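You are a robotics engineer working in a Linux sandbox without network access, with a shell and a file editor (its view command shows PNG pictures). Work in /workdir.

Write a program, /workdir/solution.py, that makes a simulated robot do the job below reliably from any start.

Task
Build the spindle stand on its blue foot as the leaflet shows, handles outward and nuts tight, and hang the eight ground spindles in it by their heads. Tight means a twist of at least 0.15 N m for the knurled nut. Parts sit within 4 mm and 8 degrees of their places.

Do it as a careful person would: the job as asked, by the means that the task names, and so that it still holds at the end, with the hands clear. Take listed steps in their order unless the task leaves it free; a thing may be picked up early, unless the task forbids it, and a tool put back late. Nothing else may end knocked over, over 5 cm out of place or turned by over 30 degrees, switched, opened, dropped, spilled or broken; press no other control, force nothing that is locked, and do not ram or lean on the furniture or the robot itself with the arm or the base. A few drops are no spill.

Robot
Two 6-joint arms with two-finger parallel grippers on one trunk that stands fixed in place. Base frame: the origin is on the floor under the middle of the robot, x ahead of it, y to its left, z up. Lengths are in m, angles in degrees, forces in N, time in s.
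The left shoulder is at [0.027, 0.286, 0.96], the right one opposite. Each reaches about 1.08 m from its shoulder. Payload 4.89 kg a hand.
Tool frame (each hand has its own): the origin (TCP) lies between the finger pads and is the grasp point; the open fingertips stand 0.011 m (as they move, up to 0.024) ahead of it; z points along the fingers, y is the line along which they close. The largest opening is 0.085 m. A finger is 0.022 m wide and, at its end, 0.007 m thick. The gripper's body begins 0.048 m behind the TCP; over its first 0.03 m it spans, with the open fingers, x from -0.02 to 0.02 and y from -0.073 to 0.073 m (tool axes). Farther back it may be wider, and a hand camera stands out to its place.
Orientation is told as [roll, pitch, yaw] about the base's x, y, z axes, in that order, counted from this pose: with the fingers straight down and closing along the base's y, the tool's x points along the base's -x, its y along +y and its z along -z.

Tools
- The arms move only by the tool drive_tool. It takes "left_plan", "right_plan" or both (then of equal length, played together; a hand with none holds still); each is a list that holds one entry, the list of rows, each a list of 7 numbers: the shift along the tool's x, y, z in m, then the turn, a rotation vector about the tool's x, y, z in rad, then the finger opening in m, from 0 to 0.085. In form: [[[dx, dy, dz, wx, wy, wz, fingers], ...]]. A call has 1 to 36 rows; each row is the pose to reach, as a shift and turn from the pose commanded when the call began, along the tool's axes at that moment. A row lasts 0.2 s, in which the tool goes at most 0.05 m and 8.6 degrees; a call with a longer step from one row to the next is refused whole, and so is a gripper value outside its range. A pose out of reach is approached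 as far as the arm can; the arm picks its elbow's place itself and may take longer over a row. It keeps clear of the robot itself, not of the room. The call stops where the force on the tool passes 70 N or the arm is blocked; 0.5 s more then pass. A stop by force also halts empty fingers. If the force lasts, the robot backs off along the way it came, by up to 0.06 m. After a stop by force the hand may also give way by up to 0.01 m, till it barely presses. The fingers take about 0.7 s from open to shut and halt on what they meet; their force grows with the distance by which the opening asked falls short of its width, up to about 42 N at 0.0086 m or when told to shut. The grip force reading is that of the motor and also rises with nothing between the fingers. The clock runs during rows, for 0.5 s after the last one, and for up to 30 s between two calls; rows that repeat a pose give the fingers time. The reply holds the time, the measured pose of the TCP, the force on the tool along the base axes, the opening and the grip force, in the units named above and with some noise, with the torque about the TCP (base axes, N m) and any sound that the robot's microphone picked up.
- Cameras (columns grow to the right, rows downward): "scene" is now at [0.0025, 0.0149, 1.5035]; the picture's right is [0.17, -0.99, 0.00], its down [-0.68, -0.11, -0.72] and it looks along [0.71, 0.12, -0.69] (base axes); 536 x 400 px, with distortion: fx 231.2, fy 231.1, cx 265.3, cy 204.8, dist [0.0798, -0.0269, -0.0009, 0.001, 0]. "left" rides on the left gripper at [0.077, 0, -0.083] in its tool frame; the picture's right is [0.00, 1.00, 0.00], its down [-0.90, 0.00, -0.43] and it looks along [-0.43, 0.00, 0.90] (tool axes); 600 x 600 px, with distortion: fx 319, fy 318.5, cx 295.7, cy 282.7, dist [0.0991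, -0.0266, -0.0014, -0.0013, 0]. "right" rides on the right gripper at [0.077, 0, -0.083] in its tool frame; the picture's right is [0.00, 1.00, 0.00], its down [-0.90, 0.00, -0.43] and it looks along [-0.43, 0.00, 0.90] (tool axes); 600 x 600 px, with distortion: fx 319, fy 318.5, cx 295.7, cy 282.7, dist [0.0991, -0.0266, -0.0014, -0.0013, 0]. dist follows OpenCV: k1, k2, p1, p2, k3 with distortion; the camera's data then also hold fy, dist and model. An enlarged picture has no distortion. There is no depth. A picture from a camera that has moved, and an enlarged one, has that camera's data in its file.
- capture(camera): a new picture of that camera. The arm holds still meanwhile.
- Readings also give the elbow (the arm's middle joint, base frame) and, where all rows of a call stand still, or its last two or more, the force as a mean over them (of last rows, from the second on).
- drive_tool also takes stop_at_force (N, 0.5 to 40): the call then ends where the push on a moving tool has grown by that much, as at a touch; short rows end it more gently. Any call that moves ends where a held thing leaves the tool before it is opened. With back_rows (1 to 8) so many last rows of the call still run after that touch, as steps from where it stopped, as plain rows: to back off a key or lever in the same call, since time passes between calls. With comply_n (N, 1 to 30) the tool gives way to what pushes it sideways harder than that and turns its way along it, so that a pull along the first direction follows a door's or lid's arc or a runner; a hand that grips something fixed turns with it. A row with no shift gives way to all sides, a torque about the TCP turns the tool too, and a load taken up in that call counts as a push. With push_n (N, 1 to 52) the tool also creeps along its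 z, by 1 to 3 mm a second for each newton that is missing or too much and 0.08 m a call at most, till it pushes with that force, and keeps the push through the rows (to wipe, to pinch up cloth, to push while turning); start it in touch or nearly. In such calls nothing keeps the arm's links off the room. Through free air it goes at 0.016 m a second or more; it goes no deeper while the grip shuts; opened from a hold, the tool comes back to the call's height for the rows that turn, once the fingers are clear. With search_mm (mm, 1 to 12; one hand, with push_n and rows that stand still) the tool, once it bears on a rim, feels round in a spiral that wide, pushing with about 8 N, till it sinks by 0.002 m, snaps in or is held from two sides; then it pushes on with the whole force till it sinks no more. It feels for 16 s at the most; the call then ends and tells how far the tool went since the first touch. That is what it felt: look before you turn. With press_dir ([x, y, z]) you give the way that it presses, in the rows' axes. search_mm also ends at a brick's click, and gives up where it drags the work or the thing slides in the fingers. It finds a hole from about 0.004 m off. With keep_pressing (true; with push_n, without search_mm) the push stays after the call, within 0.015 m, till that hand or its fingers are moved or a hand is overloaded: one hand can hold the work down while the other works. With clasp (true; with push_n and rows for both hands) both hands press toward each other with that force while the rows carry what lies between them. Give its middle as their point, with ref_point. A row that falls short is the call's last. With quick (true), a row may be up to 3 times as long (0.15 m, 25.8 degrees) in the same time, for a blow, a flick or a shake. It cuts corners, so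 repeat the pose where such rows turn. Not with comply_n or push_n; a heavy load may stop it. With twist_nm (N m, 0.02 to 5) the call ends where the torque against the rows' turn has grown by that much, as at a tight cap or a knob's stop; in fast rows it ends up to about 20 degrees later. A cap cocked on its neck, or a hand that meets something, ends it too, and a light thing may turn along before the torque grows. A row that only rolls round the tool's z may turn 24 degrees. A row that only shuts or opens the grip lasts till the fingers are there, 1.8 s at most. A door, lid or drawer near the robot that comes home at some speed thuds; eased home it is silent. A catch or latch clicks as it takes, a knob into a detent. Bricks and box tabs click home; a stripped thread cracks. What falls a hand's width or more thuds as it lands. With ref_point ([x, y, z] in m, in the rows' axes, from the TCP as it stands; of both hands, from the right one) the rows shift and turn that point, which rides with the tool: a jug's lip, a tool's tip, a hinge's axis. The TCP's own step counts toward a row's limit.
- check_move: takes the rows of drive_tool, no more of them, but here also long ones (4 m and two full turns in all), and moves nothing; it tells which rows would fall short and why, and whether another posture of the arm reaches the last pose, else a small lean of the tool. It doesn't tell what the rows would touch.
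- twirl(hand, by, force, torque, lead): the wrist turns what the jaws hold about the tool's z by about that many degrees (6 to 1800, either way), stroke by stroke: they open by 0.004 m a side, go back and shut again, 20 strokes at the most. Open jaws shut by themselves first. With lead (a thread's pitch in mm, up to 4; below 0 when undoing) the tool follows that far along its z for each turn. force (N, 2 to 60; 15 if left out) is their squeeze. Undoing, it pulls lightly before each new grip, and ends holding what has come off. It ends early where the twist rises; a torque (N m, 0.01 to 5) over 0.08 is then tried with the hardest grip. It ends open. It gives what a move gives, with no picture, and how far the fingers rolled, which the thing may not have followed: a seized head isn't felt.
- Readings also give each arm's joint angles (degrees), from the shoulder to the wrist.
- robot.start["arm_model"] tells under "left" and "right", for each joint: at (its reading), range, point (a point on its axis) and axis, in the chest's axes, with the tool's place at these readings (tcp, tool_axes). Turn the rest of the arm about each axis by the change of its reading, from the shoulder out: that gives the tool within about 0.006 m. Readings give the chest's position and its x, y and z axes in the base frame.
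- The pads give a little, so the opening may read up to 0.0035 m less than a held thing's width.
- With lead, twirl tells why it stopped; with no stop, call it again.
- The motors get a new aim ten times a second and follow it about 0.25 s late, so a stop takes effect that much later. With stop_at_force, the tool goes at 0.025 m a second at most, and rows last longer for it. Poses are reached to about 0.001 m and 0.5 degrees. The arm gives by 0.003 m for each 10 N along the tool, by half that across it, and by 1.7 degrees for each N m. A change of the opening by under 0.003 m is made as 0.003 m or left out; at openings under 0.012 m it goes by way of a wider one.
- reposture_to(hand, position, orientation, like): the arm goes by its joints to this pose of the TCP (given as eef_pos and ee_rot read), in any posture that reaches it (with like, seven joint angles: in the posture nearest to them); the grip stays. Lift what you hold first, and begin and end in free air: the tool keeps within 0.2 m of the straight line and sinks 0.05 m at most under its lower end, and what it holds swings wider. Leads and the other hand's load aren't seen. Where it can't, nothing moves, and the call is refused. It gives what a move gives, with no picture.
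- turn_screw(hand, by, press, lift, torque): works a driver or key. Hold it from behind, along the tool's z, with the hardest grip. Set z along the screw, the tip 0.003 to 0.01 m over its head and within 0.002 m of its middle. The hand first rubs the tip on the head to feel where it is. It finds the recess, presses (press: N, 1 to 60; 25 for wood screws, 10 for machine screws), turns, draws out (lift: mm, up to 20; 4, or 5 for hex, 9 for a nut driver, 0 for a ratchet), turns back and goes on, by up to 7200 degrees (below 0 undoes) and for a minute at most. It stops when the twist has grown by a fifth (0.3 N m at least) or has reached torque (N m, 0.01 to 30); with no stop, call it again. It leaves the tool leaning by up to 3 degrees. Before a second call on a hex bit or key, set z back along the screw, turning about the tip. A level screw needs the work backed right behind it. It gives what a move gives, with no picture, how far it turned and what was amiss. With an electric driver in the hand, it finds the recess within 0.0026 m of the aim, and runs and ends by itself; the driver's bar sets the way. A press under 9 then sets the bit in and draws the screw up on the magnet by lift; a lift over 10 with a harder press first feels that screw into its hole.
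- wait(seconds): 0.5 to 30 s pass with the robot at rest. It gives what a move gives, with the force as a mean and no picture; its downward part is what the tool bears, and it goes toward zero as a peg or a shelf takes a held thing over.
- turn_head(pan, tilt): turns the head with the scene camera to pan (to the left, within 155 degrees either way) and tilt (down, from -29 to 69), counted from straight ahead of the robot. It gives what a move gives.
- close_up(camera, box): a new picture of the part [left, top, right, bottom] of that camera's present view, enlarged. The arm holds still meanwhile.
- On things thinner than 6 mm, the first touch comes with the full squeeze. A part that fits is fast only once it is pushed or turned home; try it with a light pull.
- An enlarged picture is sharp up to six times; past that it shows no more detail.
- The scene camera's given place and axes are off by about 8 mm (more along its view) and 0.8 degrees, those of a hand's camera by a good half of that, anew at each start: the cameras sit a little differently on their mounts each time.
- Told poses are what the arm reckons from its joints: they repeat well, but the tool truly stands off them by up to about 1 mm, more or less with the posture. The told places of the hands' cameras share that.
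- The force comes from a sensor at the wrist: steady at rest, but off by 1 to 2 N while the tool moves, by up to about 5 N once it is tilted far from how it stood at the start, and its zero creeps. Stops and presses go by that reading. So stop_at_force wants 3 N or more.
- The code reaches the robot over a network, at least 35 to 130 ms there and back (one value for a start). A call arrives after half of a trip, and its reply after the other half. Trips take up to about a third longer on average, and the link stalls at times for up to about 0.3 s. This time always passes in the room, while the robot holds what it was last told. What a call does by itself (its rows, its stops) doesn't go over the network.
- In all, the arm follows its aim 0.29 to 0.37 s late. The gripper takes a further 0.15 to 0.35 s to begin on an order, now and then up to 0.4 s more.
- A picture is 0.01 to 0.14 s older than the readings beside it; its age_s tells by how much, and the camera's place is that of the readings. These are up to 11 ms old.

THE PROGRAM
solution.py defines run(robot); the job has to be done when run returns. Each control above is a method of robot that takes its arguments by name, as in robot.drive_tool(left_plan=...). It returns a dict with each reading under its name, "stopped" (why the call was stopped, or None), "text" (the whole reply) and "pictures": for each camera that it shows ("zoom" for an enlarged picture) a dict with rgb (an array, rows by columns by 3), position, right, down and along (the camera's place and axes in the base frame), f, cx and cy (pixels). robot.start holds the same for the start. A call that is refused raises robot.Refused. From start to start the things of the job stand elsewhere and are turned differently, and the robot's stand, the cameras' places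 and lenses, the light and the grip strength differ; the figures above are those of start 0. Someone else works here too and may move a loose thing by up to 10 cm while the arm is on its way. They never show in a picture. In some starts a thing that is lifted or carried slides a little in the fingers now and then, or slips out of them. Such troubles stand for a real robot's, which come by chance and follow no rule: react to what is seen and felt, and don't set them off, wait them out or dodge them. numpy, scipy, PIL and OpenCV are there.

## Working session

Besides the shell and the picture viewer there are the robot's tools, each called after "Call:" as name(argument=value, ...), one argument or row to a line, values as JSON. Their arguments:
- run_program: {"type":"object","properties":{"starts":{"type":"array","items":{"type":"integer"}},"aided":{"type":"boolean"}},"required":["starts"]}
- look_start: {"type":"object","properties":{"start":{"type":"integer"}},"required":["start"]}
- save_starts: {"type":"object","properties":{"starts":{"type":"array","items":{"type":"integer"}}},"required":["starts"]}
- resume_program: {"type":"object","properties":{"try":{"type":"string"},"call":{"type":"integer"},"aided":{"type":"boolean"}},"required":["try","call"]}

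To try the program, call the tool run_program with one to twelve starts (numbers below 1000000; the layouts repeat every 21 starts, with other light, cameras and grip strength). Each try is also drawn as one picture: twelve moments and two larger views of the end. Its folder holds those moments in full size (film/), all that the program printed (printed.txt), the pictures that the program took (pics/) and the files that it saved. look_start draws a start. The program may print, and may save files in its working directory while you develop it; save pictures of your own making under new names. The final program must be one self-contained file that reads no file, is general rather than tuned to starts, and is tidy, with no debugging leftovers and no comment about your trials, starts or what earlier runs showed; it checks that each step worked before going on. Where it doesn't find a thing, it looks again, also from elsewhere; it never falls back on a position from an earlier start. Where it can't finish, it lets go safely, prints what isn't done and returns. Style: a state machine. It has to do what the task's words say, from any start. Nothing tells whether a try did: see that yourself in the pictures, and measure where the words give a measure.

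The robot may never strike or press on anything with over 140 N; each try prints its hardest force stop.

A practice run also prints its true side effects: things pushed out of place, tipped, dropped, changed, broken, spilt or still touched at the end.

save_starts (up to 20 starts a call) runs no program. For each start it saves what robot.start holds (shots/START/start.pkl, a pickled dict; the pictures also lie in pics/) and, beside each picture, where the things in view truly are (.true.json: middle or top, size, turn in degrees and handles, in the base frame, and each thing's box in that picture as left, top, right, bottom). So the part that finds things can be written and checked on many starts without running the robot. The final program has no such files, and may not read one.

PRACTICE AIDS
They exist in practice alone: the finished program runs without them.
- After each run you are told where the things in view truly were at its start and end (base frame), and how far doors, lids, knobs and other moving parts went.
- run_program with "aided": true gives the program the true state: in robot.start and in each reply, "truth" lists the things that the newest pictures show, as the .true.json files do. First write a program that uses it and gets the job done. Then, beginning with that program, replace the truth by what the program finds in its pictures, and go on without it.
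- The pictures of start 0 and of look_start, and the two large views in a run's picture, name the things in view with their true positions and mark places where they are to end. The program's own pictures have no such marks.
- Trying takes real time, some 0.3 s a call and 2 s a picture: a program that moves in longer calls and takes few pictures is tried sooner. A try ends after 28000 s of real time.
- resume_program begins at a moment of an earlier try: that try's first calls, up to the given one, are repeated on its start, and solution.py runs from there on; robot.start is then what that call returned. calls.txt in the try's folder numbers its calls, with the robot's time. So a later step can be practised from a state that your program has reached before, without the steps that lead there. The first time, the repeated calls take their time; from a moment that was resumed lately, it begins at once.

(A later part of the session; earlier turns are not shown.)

```bash
cd /workdir; cat src/10_base.py src/20_view.py
```

```text
"""Builds the spindle stand on its blue foot and hangs the eight spindles in it.

A state machine (class Job) takes the leaflet's steps in order: foot, legs, plate,
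handles, nuts, spindles.  Parts are found by colour and shape, and then measured by
fitting their edges in the pictures of the hand cameras, which calibrate themselves
on the foot first.  Lengths are in m, angles in degrees, unless said otherwise.
"""
from enum import Enum, auto
from itertools import product

import cv2
import numpy as np
from scipy.ndimage import gaussian_filter1d
from scipy.spatial.distance import cdist
from scipy.spatial.transform import Rotation

# ---------------------------------------------------------------- geometry

X, Y, Z = np.eye(3)
FINGERS_DOWN = np.diag([-1.0, 1.0, -1.0])


def unit(v):
    v = np.asarray(v, float)
    return v / (np.linalg.norm(v, axis=-1, keepdims=True) + 1e-12)


def norm(v):
    return float(np.linalg.norm(v))


def rotation(vector):
    """The matrix of a rotation vector (rad)."""
    return cv2.Rodrigues(np.asarray(vector, float))[0]


def rotation_vector(matrix):
    return Rotation.from_matrix(matrix).as_rotvec()


def about(axis, angle):
    return rotation(unit(axis) * np.radians(angle))


def swing(a, b):
    """The rotation vector that takes direction a to direction b by the shortest way."""
    cross = np.cross(unit(a), unit(b))
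    return unit(cross) * np.arctan2(norm(cross), unit(a) @ unit(b))


def angle_between(a, b):
    return np.degrees(norm(swing(a, b)))


def heading(v):
    return np.degrees(np.arctan2(v[1], v[0]))


def wrap(angle, period=360.0):
    return (angle + period / 2) % period - period / 2


def level(v):
    return np.array([v[0], v[1], 0.0])


def at_height(p, z):
    return np.array([p[0], p[1], z])


def tool_axes(head=0.0, lean=0.0, roll=0.0):
    """Fingers down, leant forward by `lean`, turned to `head`, rolled about themselves."""
    return about(Z, head) @ about(Y, -lean) @ FINGERS_DOWN @ about(Z, roll)


class Pose:
    """A place and axes."""

    def __init__(self, p, R=None):
        self.p = np.array(p, float)
        self.R = np.eye(3) if R is None else np.array(R, float)

    def __call__(self, points):
        return np.asarray(points, float) @ self.R.T + self.p

    def __matmul__(self, other):
        return Pose(self(other.p), self.R @ other.R)

    def inverse(self):
        return Pose(-self.R.T @ self.p, self.R.T)

    def shifted(self, shift):
        return Pose(self.p + shift, self.R)

    def turned(self, vector, centre=None):
        centre = self.p if centre is None else centre
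        turn = rotation(vector)
        return Pose(centre + turn @ (self.p - centre), turn @ self.R)

    @property
    def yaw(self):
        return heading(self.R[:, 0])

    @property
    def tilt(self):
        return angle_between(self.R[:, 2], Z)


def turn_between(a, b):
    """The angle by which two poses differ."""
    return np.degrees(np.arccos(np.clip(((a.R * b.R).sum() - 1) / 2, -1, 1)))


class Setback(Exception):
    """A step did not work; the state machine looks again and retries."""


# ---------------------------------------------------------------- pictures


class View:
    """A picture with its camera's geometry; `mount` corrects its told pose and `gains` its colours."""

    def __init__(self, picture, mount=np.zeros(6), gains=1.0, tool=None, width=None):
        self.image = (picture["rgb"] * gains).astype(np.float32)
        axes = np.column_stack([picture[name] for name in ("right", "down", "along")])
        self.told = Pose(picture["position"], Rotation.from_matrix(axes).as_matrix())
        self.f, self.fy = picture["f"], picture.get("fy", picture["f"])
        self.cx, self.cy = picture["cx"], picture["cy"]
        self.dist = np.array(picture.get("dist", np.zeros(5)), float)
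        self.tool, self.width = tool, width
        self.correct(mount)
        self.clear = np.ones(self.image.shape[:2], np.uint8)
        for piece in gripper_pieces(width) if tool else []:
            self.hide(tool(piece))

    def correct(self, mount, shift=0.0):
        self.pose = (self.told @ Pose(mount[:3], rotation(mount[3:]))).shifted(shift)

    def project(self, points):
        d = (np.asarray(points) - self.pose.p) @ self.pose.R
        depth = np.maximum(d[..., 2], 1e-3)
        x, y = d[..., 0] / depth, d[..., 1] / depth
        k1, k2, p1, p2, k3 = self.dist
        r = np.minimum(x * x + y * y, 2.0)
        gain = 1 + r * (k1 + r * (k2 + r * k3))
        return np.stack([self.cx + self.f * (x * gain + 2 * p1 * x * y + p2 * (r + 2 * x * x)),
                         self.cy + self.fy * (y * gain + p1 * (r + 2 * y * y) + 2 * p2 * x * y)], -1)

    def ray(self, pixel):
        matrix = np.array([[self.f, 0, self.cx], [0, self.fy, self.cy], [0, 0, 1]])
        flat = cv2.undistortPointsIter(np.array(pixel, float).reshape(-1, 1, 2), matrix, self.dist,
                                       None, None, (3, 30, 1e-9)).reshape(-1, 2)
        return (np.c_[flat, np.ones(len(flat))] @ self.pose.R.T).reshape(np.shape(pixel)[:-1] + (3,))

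    def at_height(self, pixel, z):
        ray = self.ray(pixel)
        return self.pose.p + ray * (z - self.pose.p[2]) / ray[..., 2:]

    def pixels_per_metre(self, point):
        return self.f / max((point - self.pose.p) @ self.pose.R[:, 2], 0.03)

    def hide(self, points):
        """Leave out the part of the picture that the convex body with these corners covers."""
        pixels = np.clip(self.project(points), -2e4, 2e4).astype(np.int32)
        cv2.fillConvexPoly(self.clear, cv2.convexHull(pixels), 0)

    def shows(self, pixels):
        return sample(self.clear, pixels, cv2.INTER_NEAREST) > 0

    def smooth(self, sigma):
        return cv2.GaussianBlur(self.image, (0, 0), max(float(sigma), 0.6))


def gripper_pieces(width):
    """Corner points of convex pieces that enclose the gripper, in the tool's frame."""
    lead, half = fingertip_lead(width), width / 2

    def slab(outline, depth):
        return np.array([[x, y, z] for y, z in outline for x in (-depth, depth)])

    pieces = [slab([(y, z) for y in (-0.043, 0.043) for z in (-0.06, -0.085)], 0.033)]
    for side in (np.array([1, 1, 1]), np.array([1, -1, 1])):
        pad = [(half - 0.0003, lead + 0.001), (half + 0.009, lead + 0.001),
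               (half - 0.0003, lead - 0.039), (half + 0.012, lead - 0.039)]
        back = [(half + 0.004, lead - 0.025), (half + 0.016, lead - 0.025), (half + 0.004, lead - 0.05),
                (half + 0.033, lead - 0.046), (half + 0.031, lead - 0.058)]
        link = [(half + 0.001, lead - 0.039), (half + 0.014, lead - 0.037), (0.005, -0.07), (0.02, -0.08)]
        knuckle = [(half + 0.03, lead - 0.044), (half + 0.01, lead - 0.05), (0.069, -0.07), (0.03, -0.085)]
        pieces += [slab(outline, depth) * side for outline, depth in
                   ((pad, 0.012), (back, 0.012), (link, 0.021), (knuckle, 0.012))]
    return pieces


def sample(image, pixels, how=cv2.INTER_LINEAR):
    """The image's values at an array of pixels; 0 outside."""
    flat = np.reshape(pixels, (-1, 2)).astype(np.float32)
    padded = np.vstack([flat, np.zeros((-len(flat) % 1024, 2), np.float32)]).reshape(-1, 1024, 2)
    values = cv2.remap(image, padded, None, how, borderMode=cv2.BORDER_CONSTANT)
    return values.reshape((-1,) + image.shape[2:])[:len(flat)].reshape(np.shape(pixels)[:-1] + image.shape[2:])


# ---------------------------------------------------------------- fitting edges


class Edges:
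    """Points on a part's edges, each with the edge's direction and a direction across it.

    `sign` is 1 where the picture grows brighter in the across direction, 0 where any change counts.
    """

    def __init__(self, points, along, across, sign=0):
        self.points = np.reshape(points, (-1, 3))
        self.along = np.broadcast_to(along, self.points.shape)
        self.across = np.broadcast_to(across, self.points.shape)
        self.sign = np.broadcast_to(sign, len(self.points))

    def __getitem__(self, keep):
        return Edges(self.points[keep], self.along[keep], self.across[keep], self.sign[keep])

    def placed(self, pose):
        return Edges(pose(self.points), self.along @ pose.R.T, self.across @ pose.R.T, self.sign)


def joined(parts):
    return Edges(*(np.concatenate([getattr(part, name) for part in parts])
                   for name in ("points", "along", "across", "sign")))


def segment(a, b, across, count, sign=0):
    a, b = np.array(a, float), np.array(b, float)
    share = (np.arange(count)[:, None] + 1.0) / (count + 1)
    return Edges(a + (b - a) * share, unit(b - a), unit(across), sign)


def rectangle(centre, half_x, half_y, count, sign=0):
    sides = [(X * half_x, Y * half_y), (-X * half_x, Y * half_y), (Y * half_y, X * half_x), (-Y * half_y, X * half_x)]
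    return joined([segment(centre + out - run, centre + out + run, out, count, sign) for out, run in sides])


def circle(centre, radius, count, sign=0):
    angles = np.arange(count) * 2 * np.pi / count
    out = np.c_[np.cos(angles), np.sin(angles), np.zeros(count)]
    return Edges(centre + radius * out, np.cross(Z, out), out, sign)


def rod_outline(eye, radius, low, high, count, centre=(0, 0, 0)):
    """The two sides of a cylinder along z, as seen from `eye`."""
    towards = level(eye - centre)
    forward = min(radius / max(norm(towards), 1e-6), 0.9)
    sides = [forward * unit(towards) + side * np.sqrt(1 - forward ** 2) * np.cross(Z, unit(towards))
             for side in (-1, 1)]
    return joined([segment(centre + radius * out + low * Z, centre + radius * out + high * Z, out, count)
                   for out in sides])


def bar_outline(eye, half, low, high, count):
    """The two outer edges of a square bar along z, as seen from `eye`."""
    corners = half * np.array([[1, 1, 0], [1, -1, 0], [-1, 1, 0], [-1, -1, 0]])
    aside = np.cross(Z, unit(level(eye)))
    bearing = unit(corners - level(eye)) @ aside
    return joined([segment(corners[k] + low * Z, corners[k] + high * Z, out, count)
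                   for k, out in ((bearing.argmax(), aside), (bearing.argmin(), -aside))])


def contrast(before, after, sign, brightness):
    """The change of colour across edges, as a share of the brightness there."""
    change = (after - before) / (brightness + 12.0)
    return np.where(sign == 0, np.sqrt((change ** 2).mean(-1)), change.mean(-1) * sign)


class Trace:
    """The edges that a picture shows within `reach` of the places where a model expects them."""

    def __init__(self, view, edges, reach, choices):
        self.view = view
        self.pixels = view.project(edges.points)
        along = unit(view.project(edges.points + 1e-4 * edges.along) - self.pixels)
        self.normal = along[:, ::-1] * [-1, 1]
        outward = view.project(edges.points + 1e-4 * edges.across) - self.pixels
        self.normal *= np.where((outward * self.normal).sum(1) < 0, -1, 1)[:, None]
        self.scale = view.pixels_per_metre(edges.points.mean(0))
        span = max(reach * self.scale, 1.5)
        step = max(0.5, span / 14)
        offsets = step * np.arange(-np.ceil(span / step) - 5, np.ceil(span / step) + 6)
        across = self.pixels[:, None] + self.normal[:, None] * offsets[:, None]
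        image = view.smooth(0.6 * step)
        profile = np.mean([sample(image, across + k * max(1, step) * along[:, None]) for k in range(-2, 3)], 0)
        profile = gaussian_filter1d(profile, 1.0, axis=1)
        strength = contrast(profile[:, 2:-6], profile[:, 6:-2], edges.sign[:, None], profile.mean((1, 2), keepdims=True))
        left, middle, right = strength[:, :-2], strength[:, 1:-1], strength[:, 2:]
        peak = (middle >= left) & (middle > right) & (middle > 0.03) & view.shows(across[:, 5:-5])
        peak &= middle > 0.25 * (middle * peak).max(1, keepdims=True)
        fine = offsets[5:-5] + step * 0.5 * (left - right) / np.minimum(left - 2 * middle + right, -1e-9)
        best = np.argsort(-middle * peak, axis=1)[:, :choices]
        self.found = np.where(np.take_along_axis(peak, best, 1), np.take_along_axis(fine, best, 1), np.inf)
        self.visible = view.shows(across[:, [3, len(offsets) // 2, -4]]).sum(1) >= 2

    def misses(self, points):
        """For each model point, the distance (m) to the nearest edge found for it; inf for none."""
        moved = ((self.view.project(points) - self.pixels) * self.normal).sum(1)
        gaps = moved[:, None] - self.found
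        return gaps[np.arange(len(gaps)), np.abs(gaps).argmin(1)] / self.scale


def robust_solve(misses, x, spread):
    """Least squares that shrugs off outliers; `spread` is how far each unknown may be from 0."""
    x, free = x.copy(), np.nonzero(spread)[0]
    for _ in range(5):
        r = misses(x)
        use = np.isfinite(r)
        if use.sum() < 6:
            break
        r = r[use]
        nudges = np.eye(len(x))[free] * spread * 1e-4
        J = np.clip(np.column_stack([(misses(x + nudge)[use] - r) / 1e-4 for nudge in nudges]), -1, 1)
        sigma = max(1.5 * np.median(np.abs(r)), 5e-5)
        weight = 1 / (1 + (r / (2 * sigma)) ** 2) ** 2 / (3 * sigma) ** 2
        curvature = J.T @ (J * weight[:, None]) + np.eye(len(free))
        x[free] -= spread[free] * np.linalg.solve(curvature, J.T @ (weight * r) + x[free] / spread[free])
    return x


def leeway(x=0.0, y=0.0, z=0.0, roll=0.0, pitch=0.0, yaw=0.0):
    """How far a pose may be off, along and about its own axes."""
    return np.r_[x, y, z, np.radians([roll, pitch, yaw])]


def displaced(pose, x):
    return pose @ Pose(x[:3], rotation(x[3:6]))


def seen_from(view, shape, pose):
    return shape(pose.inverse()(view.pose.p))


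def agreement(views, shape, pose, within=0.0005):
    """The share of a shape's visible edge points that the pictures bear out."""
    hits = total = count = 0
    for view in views:
        edges = seen_from(view, shape, pose).placed(pose)
        trace = Trace(view, edges, 2 * within, 3)
        near = np.abs(trace.misses(edges.points)) < max(within, 0.7 / trace.scale)
        hits, total, count = hits + (near & trace.visible).sum(), total + trace.visible.sum(), count + len(near)
    return hits / max(total, 0.3 * count)


def refine(views, shape, pose, spread, reaches=(0.002, 0.0012, 0.0008)):
    """Fit a shape's edges to the pictures, starting from a pose that is off by about `spread`."""
    x = np.zeros(6)
    for stage, reach in enumerate(reaches):
        now = displaced(pose, x)
        models = [seen_from(view, shape, now) for view in views]
        traces = [Trace(view, model.placed(now), reach, 3 if stage else 1) for view, model in zip(views, models)]
        x = robust_solve(lambda x: np.concatenate([trace.misses(displaced(pose, x)(model.points))
                                                   for trace, model in zip(traces, models)]), x, spread)
    return displaced(pose, x)


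def scan(views, shape, pose, reach, turn=0.0, depth=0.0, step=0.0015, axes=(X, Y, Z)):
    """The best place for a shape on a grid: shifted along two of its axes, turned about the third
    and moved by up to `depth` along the first view's line of sight."""
    def grid(limit, pitch):
        return np.arange(-round(limit / pitch), round(limit / pitch) + 1) * pitch

    first, second, third = (pose.R @ axis for axis in axes)
    runs = [grid(limit, step) for limit in np.broadcast_to(reach, 2)]
    shifts = (runs[0][:, None, None] * first + runs[1][None, :, None] * second).reshape(-1, 3)
    models = [seen_from(view, shape, pose) for view in views]
    images = [view.smooth(0.45 * step * view.pixels_per_metre(pose.p)) for view in views]
    arm = max(np.linalg.norm(np.cross(models[0].points, axes[2]), axis=1).max(), step)
    best = (-1.0, pose)
    for angle, nearer in product(grid(np.radians(turn), step / arm), grid(depth, 3 * step)):
        trial, score = pose.turned(third * angle).shifted(nearer * unit(views[0].pose.p - pose.p)), 0.0
        for view, model, image in zip(views, models, images):
            edges = model.placed(trial)
            places = edges.points + shifts[:, None]
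            before, after = (view.project(places + k * 0.7 * step * edges.across) for k in (-1, 1))
            a, b = sample(image, before), sample(image, after)
            strength = np.clip(contrast(a, b, edges.sign, (a + b).mean(-1, keepdims=True) / 2), 0, 0.35)
            score = score + np.where(view.shows(before) & view.shows(after), strength, 0.04).mean(1)
        if score.max() > best[0]:
            best = (score.max(), trial.shifted(shifts[score.argmax()]))
    return best[1]


# ---------------------------------------------------------------- colours and maps


def tints(rgb):
    """Red and blue against green (logarithms), and the brightness."""
    rgb = rgb.astype(np.float32) + 4
    return np.log(rgb[..., 0] / rgb[..., 1]), np.log(rgb[..., 2] / rgb[..., 1]), rgb.mean(-1)


def is_blue(rgb):
    red, blue, _ = tints(rgb)
    return (red < -0.25) & (blue > 0.15)


def is_green(rgb):
    red, blue, _ = tints(rgb)
    return (red < -0.3) & (blue < -0.1)


def is_yellow(rgb):
    red, blue, _ = tints(rgb)
    return (blue < -0.5) & (blue + 1.2 * red < -0.36) & (red > -0.12)


def is_brass(rgb):
    red, blue, _ = tints(rgb)
    return (blue < -0.75) & (blue + 0.8 * red < -0.55)


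def is_wood(rgb):
    red, blue, _ = tints(rgb)
    return (red > 0.11) & (red - blue > 0.45) & ~is_yellow(rgb)


class Plan:
    """A square piece of a level plane, seen from above; rows run along x and columns along y."""

    def __init__(self, centre, half, cell):
        self.cell = cell
        run = np.arange(-round(half / cell), round(half / cell) + 1) * cell
        self.points = centre + run[:, None, None] * X + run[None, :, None] * Y

    def colours(self, view):
        """The colour of each cell in a picture, and whether the picture shows that cell."""
        pixels = view.project(self.points)
        middle = self.points[len(self.points) // 2, len(self.points) // 2]
        image = view.smooth(0.3 * self.cell * view.pixels_per_metre(middle))
        ahead = (self.points - view.pose.p) @ view.pose.R[:, 2] > 0.03
        return sample(image, pixels), view.shows(pixels) & ahead

    def votes(self, views, test):
        """From 1 where the pictures show the colour to -1 where they do not; 0 where none shows."""
        total = shown = 0.0
        for view in views:
            colours, seen = self.colours(view)
            total, shown = total + seen * (2.0 * test(colours) - 1), shown + seen
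        return (total / np.maximum(shown, 1)).astype(np.float32)

    def stencil(self, boxes, yaw, margin=0.0):
        """A mask of boxes (x, y, half length, half width), turned by yaw, on this plan's grid."""
        radius = max(np.hypot(abs(x) + a + margin, abs(y) + b + margin) for x, y, a, b in boxes)
        local = Plan(np.zeros(3), radius, self.cell).points @ about(Z, yaw)
        return np.any([(np.abs(local[..., 0] - x) <= a + margin) & (np.abs(local[..., 1] - y) <= b + margin)
                       for x, y, a, b in boxes], axis=0).astype(np.float32)

    def match(self, votes, boxes, yaws, rim):
        """The pose at which the boxes hold the colour and a rim round them does not, and its score."""
        best = (-np.inf, None)
        for yaw in yaws:
            outer, inner = self.stencil(boxes, yaw, rim), self.stencil(boxes, yaw)
            inner = np.pad(inner, (len(outer) - len(inner)) // 2)
            kernel = 0.6 * inner / inner.sum() - 0.4 * (outer - inner) / (outer - inner).sum()
            score = cv2.filter2D(votes, -1, kernel, borderType=cv2.BORDER_CONSTANT)
            cell = np.unravel_index(score.argmax(), score.shape)
            if score[cell] > best[0]:
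                best = (float(score[cell]), Pose(self.points[cell], about(Z, yaw)))
        return best[1], best[0]
```

```bash
cd /workdir; cat src/30_arm.py src/40_parts.py
```

```text
# ---------------------------------------------------------------- arms

ROW_SHIFT, ROW_TURN, MOST_ROWS, RESTING_ROWS = 0.045, 8.0, 36, 2
FULL_OPEN = 0.085
USUAL_BENCH = 0.74
MOVING_JOINTS = [0, 1, 3, 4, 5, 6]
JOINT_MARGINS, WRIST_BEND = np.radians([5, 5, 14, 3, 5, 6]), np.radians([22, 138])
CAMERA, WRIST, LINK_RADIUS = np.array([0.077, 0.0, -0.083]), np.array([0.0, 0.0, -0.242]), 0.055
NO_LOAD = np.zeros((0, 3))


def fingertip_lead(width):
    """How far the fingertips stand ahead of the TCP at this opening."""
    return float(np.interp(width, [0, 0.02, 0.04, 0.06, 0.085], [0.024, 0.0237, 0.0218, 0.0182, 0.011]))


def hand_balls(width):
    """Centres (tool frame) and radii of points and balls that outline the hand and its camera."""
    half, lead = width / 2, fingertip_lead(width)
    pad = [(half + out, lead - back) for out, back in ((0, 0), (0.007, 0), (0, 0.008), (0.013, 0.006), (0.013, 0.014),
                                                       (0, 0.02), (0.013, 0.025), (0.013, 0.038))]
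    lever = [(half + 0.031, lead - 0.046), ((half + 0.098) / 2, (lead - 0.124) / 2), (0.068, -0.078)]
    link = [(half + 0.008, lead - 0.04), (0.024, -0.048), (0.04, -0.07)]
    points = [(x, side * y, z) for side in (-1, 1)
              for outline, run in ((pad, np.linspace(-0.011, 0.011, 5)), (lever, (-0.012, 0, 0.012)), (link, (-0.02, 0.02)))
              for y, z in outline for x in run]
    points += [(x, y, z) for x, z in ((0.064, -0.088), (0.085, -0.08), (0.097, -0.108), (-0.057, -0.08), (-0.057, -0.125))
               for y in (-0.028, -0.01, 0.01, 0.028)]
    body = [(0, 0, z) for z in np.arange(-0.115, -0.27, -0.025)]
    return np.array(points + body), np.array([0.0] * len(points) + [0.042] * len(body))


def thinned(poses, step):
    """As few of a dense run of poses as the limits of a row allow, without the first."""
    rows = poses[:1]
    for pose, following in zip(poses[1:], poses[2:]):
        if norm(following.p - rows[-1].p) > step or turn_between(following, rows[-1]) > ROW_TURN:
            rows.append(pose)
    return rows[1:] + poses[-1:]


def told_pose(readings, side):
    turn = Rotation.from_euler("xyz", readings[f"{side}_ee_rot"], degrees=True).as_matrix()
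    return Pose(readings[f"{side}_eef_pos"], turn @ FINGERS_DOWN)


class Link:
    """The calls to the robot; keeps the newest of every reading."""

    def __init__(self, robot):
        self.robot = robot
        self.readings = dict(robot.start)

    def call(self, name, **arguments):
        try:
            reply = getattr(self.robot, name)(**arguments)
        except self.robot.Refused as refusal:
            raise Setback(f"{name} was refused: {refusal}")
        self.readings.update(reply)
        return reply


class Arm:
    """One arm: its kinematics, its moves and its camera."""

    def __init__(self, link, side):
        self.link, self.side = link, side
        model = link.robot.start["arm_model"][side]
        chest = np.array(link.robot.start["chest position"])
        self.q0 = np.radians(model["at"])[MOVING_JOINTS]
        self.limits = np.radians(model["range"])[MOVING_JOINTS]
        self.easy = self.limits + np.outer(JOINT_MARGINS, [1, -1])
        self.easy[4] = WRIST_BEND
        self.points = np.array(model["point"])[MOVING_JOINTS] + chest
        self.axes = unit(np.array(model["axis"])[MOVING_JOINTS])
        self.tool0 = Pose(np.array(model["tcp"]) + chest,
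                          Rotation.from_matrix(np.array(model["tool_axes"]).T).as_matrix())
        self.base = level(self.points[0])
        self.opening, self.load = FULL_OPEN, NO_LOAD
        self.mount = np.zeros(6)
        self.gains = np.ones(3)
        self.top = USUAL_BENCH

    def reading(self, name):
        return np.array(self.link.readings[f"{self.side}_{name}"], float)

    @property
    def pose(self):
        return told_pose(self.link.readings, self.side)

    @property
    def joints(self):
        return np.radians(self.reading("joint angles"))[MOVING_JOINTS]

    @property
    def width(self):
        return float(self.reading("width"))

    @property
    def force(self):
        return self.reading("force")

    def forward(self, q):
        """The tool's pose, and a point and the axis of each joint, at joint angles q."""
        frame, points, axes = Pose(np.zeros(3)), [], []
        for point, axis, change in zip(self.points, self.axes, q - self.q0):
            points.append(frame(point))
            axes.append(frame.R @ axis)
            turn = rotation(axis * change)
            frame = frame @ Pose(point - turn @ point, turn)
        return frame @ self.tool0, np.array(points), np.array(axes)

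    def solve(self, goal, q):
        """Joint angles for a pose, followed on from q; None if it is out of reach."""
        q = q.copy()
        for _ in range(60):
            tool, points, axes = self.forward(q)
            error = np.r_[goal.p - tool.p, 0.3 * cv2.Rodrigues(goal.R @ tool.R.T)[0].ravel()]
            if norm(error) < 2e-4:
                return q
            J = np.vstack([np.cross(axes, tool.p - points).T, 0.3 * axes.T])
            step = np.linalg.solve(J.T @ J + 1e-5 * np.eye(6), J.T @ error)
            q += step * min(1.0, 0.35 / np.abs(step).max())
            q[2] = max(q[2], self.limits[2, 0])
        return None

    def strain(self, q):
        """How far joint angles lie outside the range in which the arm moves freely."""
        return max(0.0, (self.easy[:, 0] - q).max(), (q - self.easy[:, 1]).max())

    def posture(self, goal):
        """Joint angles that reach a pose without strain, or None."""
        start = self.tool0.turned(swing(self.tool0.R[:, 2], goal.R[:, 2]))
        q = self.solve(Pose(goal.p, start.R), self.q0)
        q = None if q is None else self.solve(goal, q)
        if q is None:
            return None
        q[5] = wrap(q[5], 2 * np.pi)
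        return None if self.strain(q) else q

    def links(self, q):
        """Points along the arm from its elbow to its wrist."""
        tool, points, _ = self.forward(q)
        ends = [*points[2:5], tool(WRIST)]
        return np.vstack([np.linspace(a, b, count, endpoint=False) for a, b, count in zip(ends, ends[1:], (8, 3, 3))])

    def balls(self, postures):
        """For each posture, the centres of balls that outline the arm, its hand and its load; and their radii."""
        hand, radii = hand_balls(self.opening or self.width)
        centres = np.array([np.vstack([self.forward(q)[0](np.vstack([hand, self.load])), self.links(q)]) for q in postures])
        radii = np.r_[radii, np.full(len(self.load), 0.006)]
        return centres, np.r_[radii, np.full(centres.shape[1] - len(radii), LINK_RADIUS)]

    def reaches(self, *goals):
        return all(self.posture(goal) is not None for goal in goals)

    def bearing(self, point):
        return heading(point - self.base)

    def plan(self, poses, origin):
        """Poses as the rows of a call, counted from `origin`."""
        back = origin.inverse()
        rows = [[float(v) for v in (*back(pose.p), *rotation_vector(back.R @ pose.R), self.opening)] for pose in poses]
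        return {f"{self.side}_plan": [rows]}

    def drive(self, poses, origin=None, **options):
        """Play poses in one call; returns why it was stopped, or None."""
        return self.link.call("drive_tool", **self.plan(poses, origin or self.pose), **options)["stopped"]

    def play(self, poses, checked=False, **options):
        """Play any number of poses, if so wished after the robot's own check; returns why they were stopped."""
        origin = self.pose
        while poses:
            turned = [turn_between(origin, pose) > 165 for pose in poses[:MOST_ROWS]]
            count = turned.index(True) if any(turned) else len(turned)
            if checked:
                verdict = self.link.call("check_move", **self.plan(poses[:count], origin))["text"]
                if "fall short" in verdict:
                    raise Setback(verdict)
            stopped = self.drive(poses[:count], origin, **options)
            if stopped:
                return stopped
            origin, poses = poses[count - 1], poses[count:]
        return None

    def fly(self, poses):
        """Play poses through free air and come to rest; a stop is a setback."""
        stopped = self.play(poses + poses[-1:] * RESTING_ROWS, checked=len(poses) > 4)
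        if stopped:
            raise Setback(f"the {self.side} arm was stopped: {stopped}")
        if norm(self.pose.p - poses[-1].p) > 0.012:
            raise Setback(f"the {self.side} arm fell short of its goal")

    def move(self, goal, step=ROW_SHIFT):
        """Go a short, straight way through free air."""
        start = self.pose
        turn = rotation_vector(goal.R @ start.R.T)
        count = int(max(1, np.ceil(norm(goal.p - start.p) / step), np.ceil(np.degrees(norm(turn)) / ROW_TURN)))
        self.fly([start.turned(turn * t).shifted((goal.p - start.p) * t) for t in np.arange(1, count + 1) / count])

    def shift(self, shift, step=0.02, **options):
        """Shift the commanded pose; returns whether the call was stopped."""
        origin = self.pose
        count = int(np.clip(np.ceil(norm(shift) / step), 1, MOST_ROWS - 1))
        poses = [origin.shifted(np.asarray(shift) * k / count) for k in range(1, count + 1)]
        return bool(self.drive(poses + poses[-1:], origin, **options))

    def settle(self, goal, point=(0, 0, 0), within=0.0006, along=Z, tries=4):
        """Bring a point that rides with the tool to where the goal puts it, closely across `along`."""
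        for _ in range(tries):
            pose = self.pose
            error = goal(point) - pose(point)
            across = error - (error @ along) * along
            if turn_between(goal, pose) > 0.6 or norm(error) > 0.002:
                self.move(goal, step=0.02)
            elif norm(across) > within:
                self.shift(0.7 * across)
            else:
                break

    def feel(self, push, radius):
        """Press down and feel round for a hole."""
        down = [float(v) for v in self.pose.R.T @ -Z]
        self.drive([self.pose] * 2, push_n=push, search_mm=1000 * radius, press_dir=down)

    def grip(self, opening):
        """Open or shut the fingers in place; returns the width that they come to."""
        self.opening, self.load = opening, NO_LOAD
        self.drive([self.pose])
        return self.width

    def view(self, picture):
        return View(picture, self.mount, self.gains, self.pose, self.width)

    def look(self):
        return self.view(self.link.call("capture", camera=self.side)["pictures"][self.side])

    def camera(self):
        """The geometry of the camera's present view, without taking a picture."""
        first = self.link.robot.start
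        moved = self.pose @ told_pose(first, self.side).inverse()
        picture = dict(first["pictures"][self.side])
        picture.update({name: moved.R @ picture[name] for name in ("right", "down", "along")},
                       position=moved(picture["position"]))
        return self.view(picture)

    def look_at(self, points, margin=12):
        """An enlarged picture that shows these points."""
        camera = self.camera()
        pixels = camera.project(np.reshape(points, (-1, 3)))
        low, high = pixels.min(0) - margin, pixels.max(0) + margin
        size = np.array(camera.image.shape[1::-1])
        side = float(np.clip((high - low).max(), 100, size.min()))
        corner = np.clip((low + high - side) / 2, 0, size - side)
        box = [int(v) for v in (*corner, *(corner + side))]
        return self.view(self.link.call("close_up", camera=self.side, box=box)["pictures"]["zoom"])


def viewpoint(target, distance, axes, slant=12):
    """The tool's pose from which its camera sees a target, `slant` off the fingers' direction."""
    return Pose(target - axes @ (distance * about(Y, -slant) @ Z + CAMERA), axes)

# ---------------------------------------------------------------- the parts

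# The stand's frame lies level with the tops of the foot's sockets, x along the foot.
FOOT_HEIGHT, BOARD_HEIGHT, SOCKET_DEPTH = 0.034, 0.010, 0.030
CORNERS = np.array([[x, y, 0] for y in (0.05, -0.05) for x in (-0.095, 0.095)])
HOLES = np.array([[x, y, 0] for y in (0.022, -0.022) for x in (-0.054, -0.018, 0.018, 0.054)])
LEG_SIDE, LEG_BAR, LEG_LENGTH = 0.012, 0.130, 0.160
PLATE_THICKNESS, BAR_WIDTH, BAR_HEIGHT = 0.006, 0.018, 0.010
PLATE_TOP = LEG_BAR - SOCKET_DEPTH + PLATE_THICKNESS
HANDLE_TOP, HANDLE_ENDS = PLATE_TOP + BAR_HEIGHT, (1, -1)
STUD_TIP = LEG_LENGTH - SOCKET_DEPTH
SHANK, SPINDLE_LENGTH = 0.112, 0.140

# The rack's frame lies on its board, in the middle of the row of legs, x toward the spindles.
RACK_BOARD = [(0.053, 0.0, 0.153, 0.134)]
BLOCK_HEIGHT = 0.022
RACK_RELIEF = [(0.0, 0.0, 0.015, 0.12, BLOCK_HEIGHT), (0.12, 0.0, 0.07, 0.128, 0.028),
               *((-0.068, y, 0.003, 0.003, 0.012) for y in (0.09, 0.03, -0.03, -0.09))]
LEG_SLOTS = [Pose([0, y, 0]) for y in (0.09, 0.03, -0.03, -0.09)]
SPINDLE_SLOTS = [Pose([0.05, y, 0.022], about(Y, 90)) for y in np.arange(-3.5, 4) * 0.032]

FOOT_BOXES = [(0.0, 0.0, 0.125, 0.08)]
PLATE_BOXES = [(0.0, 0.0, 0.108, 0.064)]
HANDLE_BOXES = [(0.0, 0.0, 0.009, 0.062), (0.0335, 0.0, 0.004, 0.03),
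                (0.02, 0.03, 0.012, 0.004), (0.02, -0.03, 0.012, 0.004)]


def socket_shape(eye, centre=np.zeros(3), count=8):
    return joined([rectangle(centre, 0.0062, 0.0062, count, 1), rectangle(centre, 0.012, 0.012, count)])


def leg_place(corner):
    return Pose(CORNERS[corner] - SOCKET_DEPTH * Z)


def foot_with(legs):
    """A shape of the foot's sockets, with legs in some of them."""
    def shape(eye):
        return joined([*(socket_shape(eye, corner, 5) for k, corner in enumerate(CORNERS) if k not in legs),
                       *(rectangle(CORNERS[k], 0.012, 0.012, 5) for k in legs),
                       *(leg_shape(leg_place(k).inverse()(eye)).placed(leg_place(k)) for k in legs)])
    return shape


def foot_outline(eye):
    return joined([foot_with([])(eye), rectangle(-0.02 * Z, 0.125, 0.08, 12)])


def leg_shape(eye):
    """A leg's upper part; its frame lies at its lower end, z toward the stud."""
    return joined([bar_outline(eye, 0.0058, 0.035, LEG_BAR, 16), rectangle(LEG_BAR * Z, 0.0058, 0.0058, 3),
                   rod_outline(eye, 0.003, LEG_BAR + 0.004, LEG_LENGTH - 0.004, 5)])


def spindle_shape(eye):
    """A spindle's frame lies at its tip, z toward the head."""
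    return joined([rod_outline(eye, 0.004, 0.003, SHANK - 0.003, 16),
                   rod_outline(eye, 0.006, SHANK + 0.002, SPINDLE_LENGTH - 0.002, 6),
                   end_outline(eye, 0.003, 0.0, -1), end_outline(eye, 0.0055, SPINDLE_LENGTH, 1)])


def end_outline(eye, radius, z, side):
    """The arc that bounds a cylinder's upper (side 1) or lower (side -1) end, as seen from `eye`."""
    facing = (eye[2] - z) * side > 0
    middle = heading(eye) + (180 if facing else 0)
    angles = np.radians(middle + np.linspace(-50, 50, 5))
    out = np.c_[np.cos(angles), np.sin(angles), np.zeros(5)]
    sight = unit(z * Z - eye)
    return Edges(z * Z + radius * out, np.cross(Z, out), unit(side * Z - side * sight[2] * sight))


def rack_shape(eye):
    parts = [(leg_shape, slot) for slot in LEG_SLOTS] + [(spindle_shape, slot) for slot in SPINDLE_SLOTS]
    return joined([shape(slot.inverse()(eye)).placed(slot) for shape, slot in parts])


def block_shape(eye):
    """The rack's block, once the legs are out of it."""
    return joined([rectangle(BLOCK_HEIGHT * Z, 0.0145, 0.1195, 8),
                   *(rectangle(slot(BLOCK_HEIGHT * Z), 0.0065, 0.0065, 4, 1) for slot in LEG_SLOTS)])


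def hole_shape(eye):
    return circle(np.zeros(3), 0.0045, 24)


def slab_side(eye, middle, run, out, depth):
    """The outline of one side of a slab: its lower edge if that side shows from the eye, else its upper one."""
    middle = middle - (depth - 0.0003 if (eye - middle) @ out > 0 else 0.0003) * Z
    return segment(middle - run, middle + run, out, 12)


def plate_with(handles, spindles):
    """A shape of the plate with some handles and spindles; its frame lies in the middle of its upper face."""
    def shape(eye):
        parts = [slab_side(eye, 0.064 * out, 0.08 * X, out, PLATE_THICKNESS) for out in (Y, -Y)]
        parts += [slab_side(eye, 0.086 * end * X + BAR_HEIGHT * Z, 0.035 * Y, -end * X, BAR_HEIGHT) if end in handles
                  else slab_side(eye, 0.108 * end * X, 0.05 * Y, end * X, PLATE_THICKNESS) for end in HANDLE_ENDS]
        parts += [circle(hole + (SPINDLE_LENGTH - SHANK) * Z, 0.0015, 6, 1) if k in spindles else circle(hole, 0.0045, 12)
                  for k, hole in enumerate(HOLES)]
        return joined(parts)
    return shape


def plate_shape(eye):
    return joined([*(circle(hole, 0.0045, 12) for hole in HOLES), *(circle(corner, 0.00375, 10) for corner in CORNERS),
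                   rectangle(np.zeros(3), 0.108, 0.064, 10)])


def handle_shape(eye):
    """A handle's frame lies in the middle of its bar's upper face, x toward the loop."""
    loop = Pose([0.0335, 0, -0.005], about(X, 90))
    return joined([circle(0.05 * Y, 0.0038, 16), circle(-0.05 * Y, 0.0038, 16),
                   segment([-0.009, -0.062, 0], [-0.009, 0.062, 0], -X, 14),
                   segment([0.009, -0.062, 0], [0.009, 0.062, 0], X, 14),
                   *(segment([-0.009, y, 0], [0.009, y, 0], y * Y, 4) for y in (-0.062, 0.062)),
                   rod_outline(loop.inverse()(eye), 0.004, -0.02, 0.02, 6).placed(loop)])


def rod_points(length):
    return np.linspace(0, length, 9)[:, None] * Z


def box_corners(half_x, half_y, low, high):
    return np.array(list(product((-half_x, half_x), (-half_y, half_y), (low, high))))


def find_flat(views, test, boxes, centre, half, cell, yaws, rim):
    """The best place for a flat thing of one colour, and a score up to 1."""
    plan = Plan(centre, half, cell)
    return plan.match(plan.votes(views, test), boxes, yaws, rim)


def follow(views, shape, pose, reach, turn, spread):
    """Look for a shape near a pose; returns its fitted pose and how well the pictures bear it out."""
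    if reach > 0.003:
        pose = scan(views, shape, pose, reach, turn)
    pose = refine(views, shape, pose, spread)
    return pose, agreement(views, shape, pose)


def calibrate(views, poses, shape):
    """A camera's mount, from views of one thing that was fitted in each alone; and the misfit left."""
    traces, models = [], []
    for view, pose in zip(views, poses):
        models.append(seen_from(view, shape, pose))
        traces.append(Trace(view, models[-1].placed(pose), 0.0008, 1))
    start = Pose(poses[0].p, about(Z, poses[0].yaw))

    def misses(x):
        for view in views:
            view.correct(x[:6])
        return np.concatenate([trace.misses(displaced(start, x[6:])(model.points))
                               for trace, model in zip(traces, models)])

    spread = np.r_[leeway(0.006, 0.006, 0.008, 0.7, 0.7, 0.7), leeway(0.02, 0.02, 0.02, 0.1, 0.1, 3)]
    x = robust_solve(misses, robust_solve(misses, np.zeros(12), spread), spread)
    left = np.abs(misses(x))
    return x[:6], displaced(start, x[6:]), float(np.percentile(left[np.isfinite(left)], 80))
```

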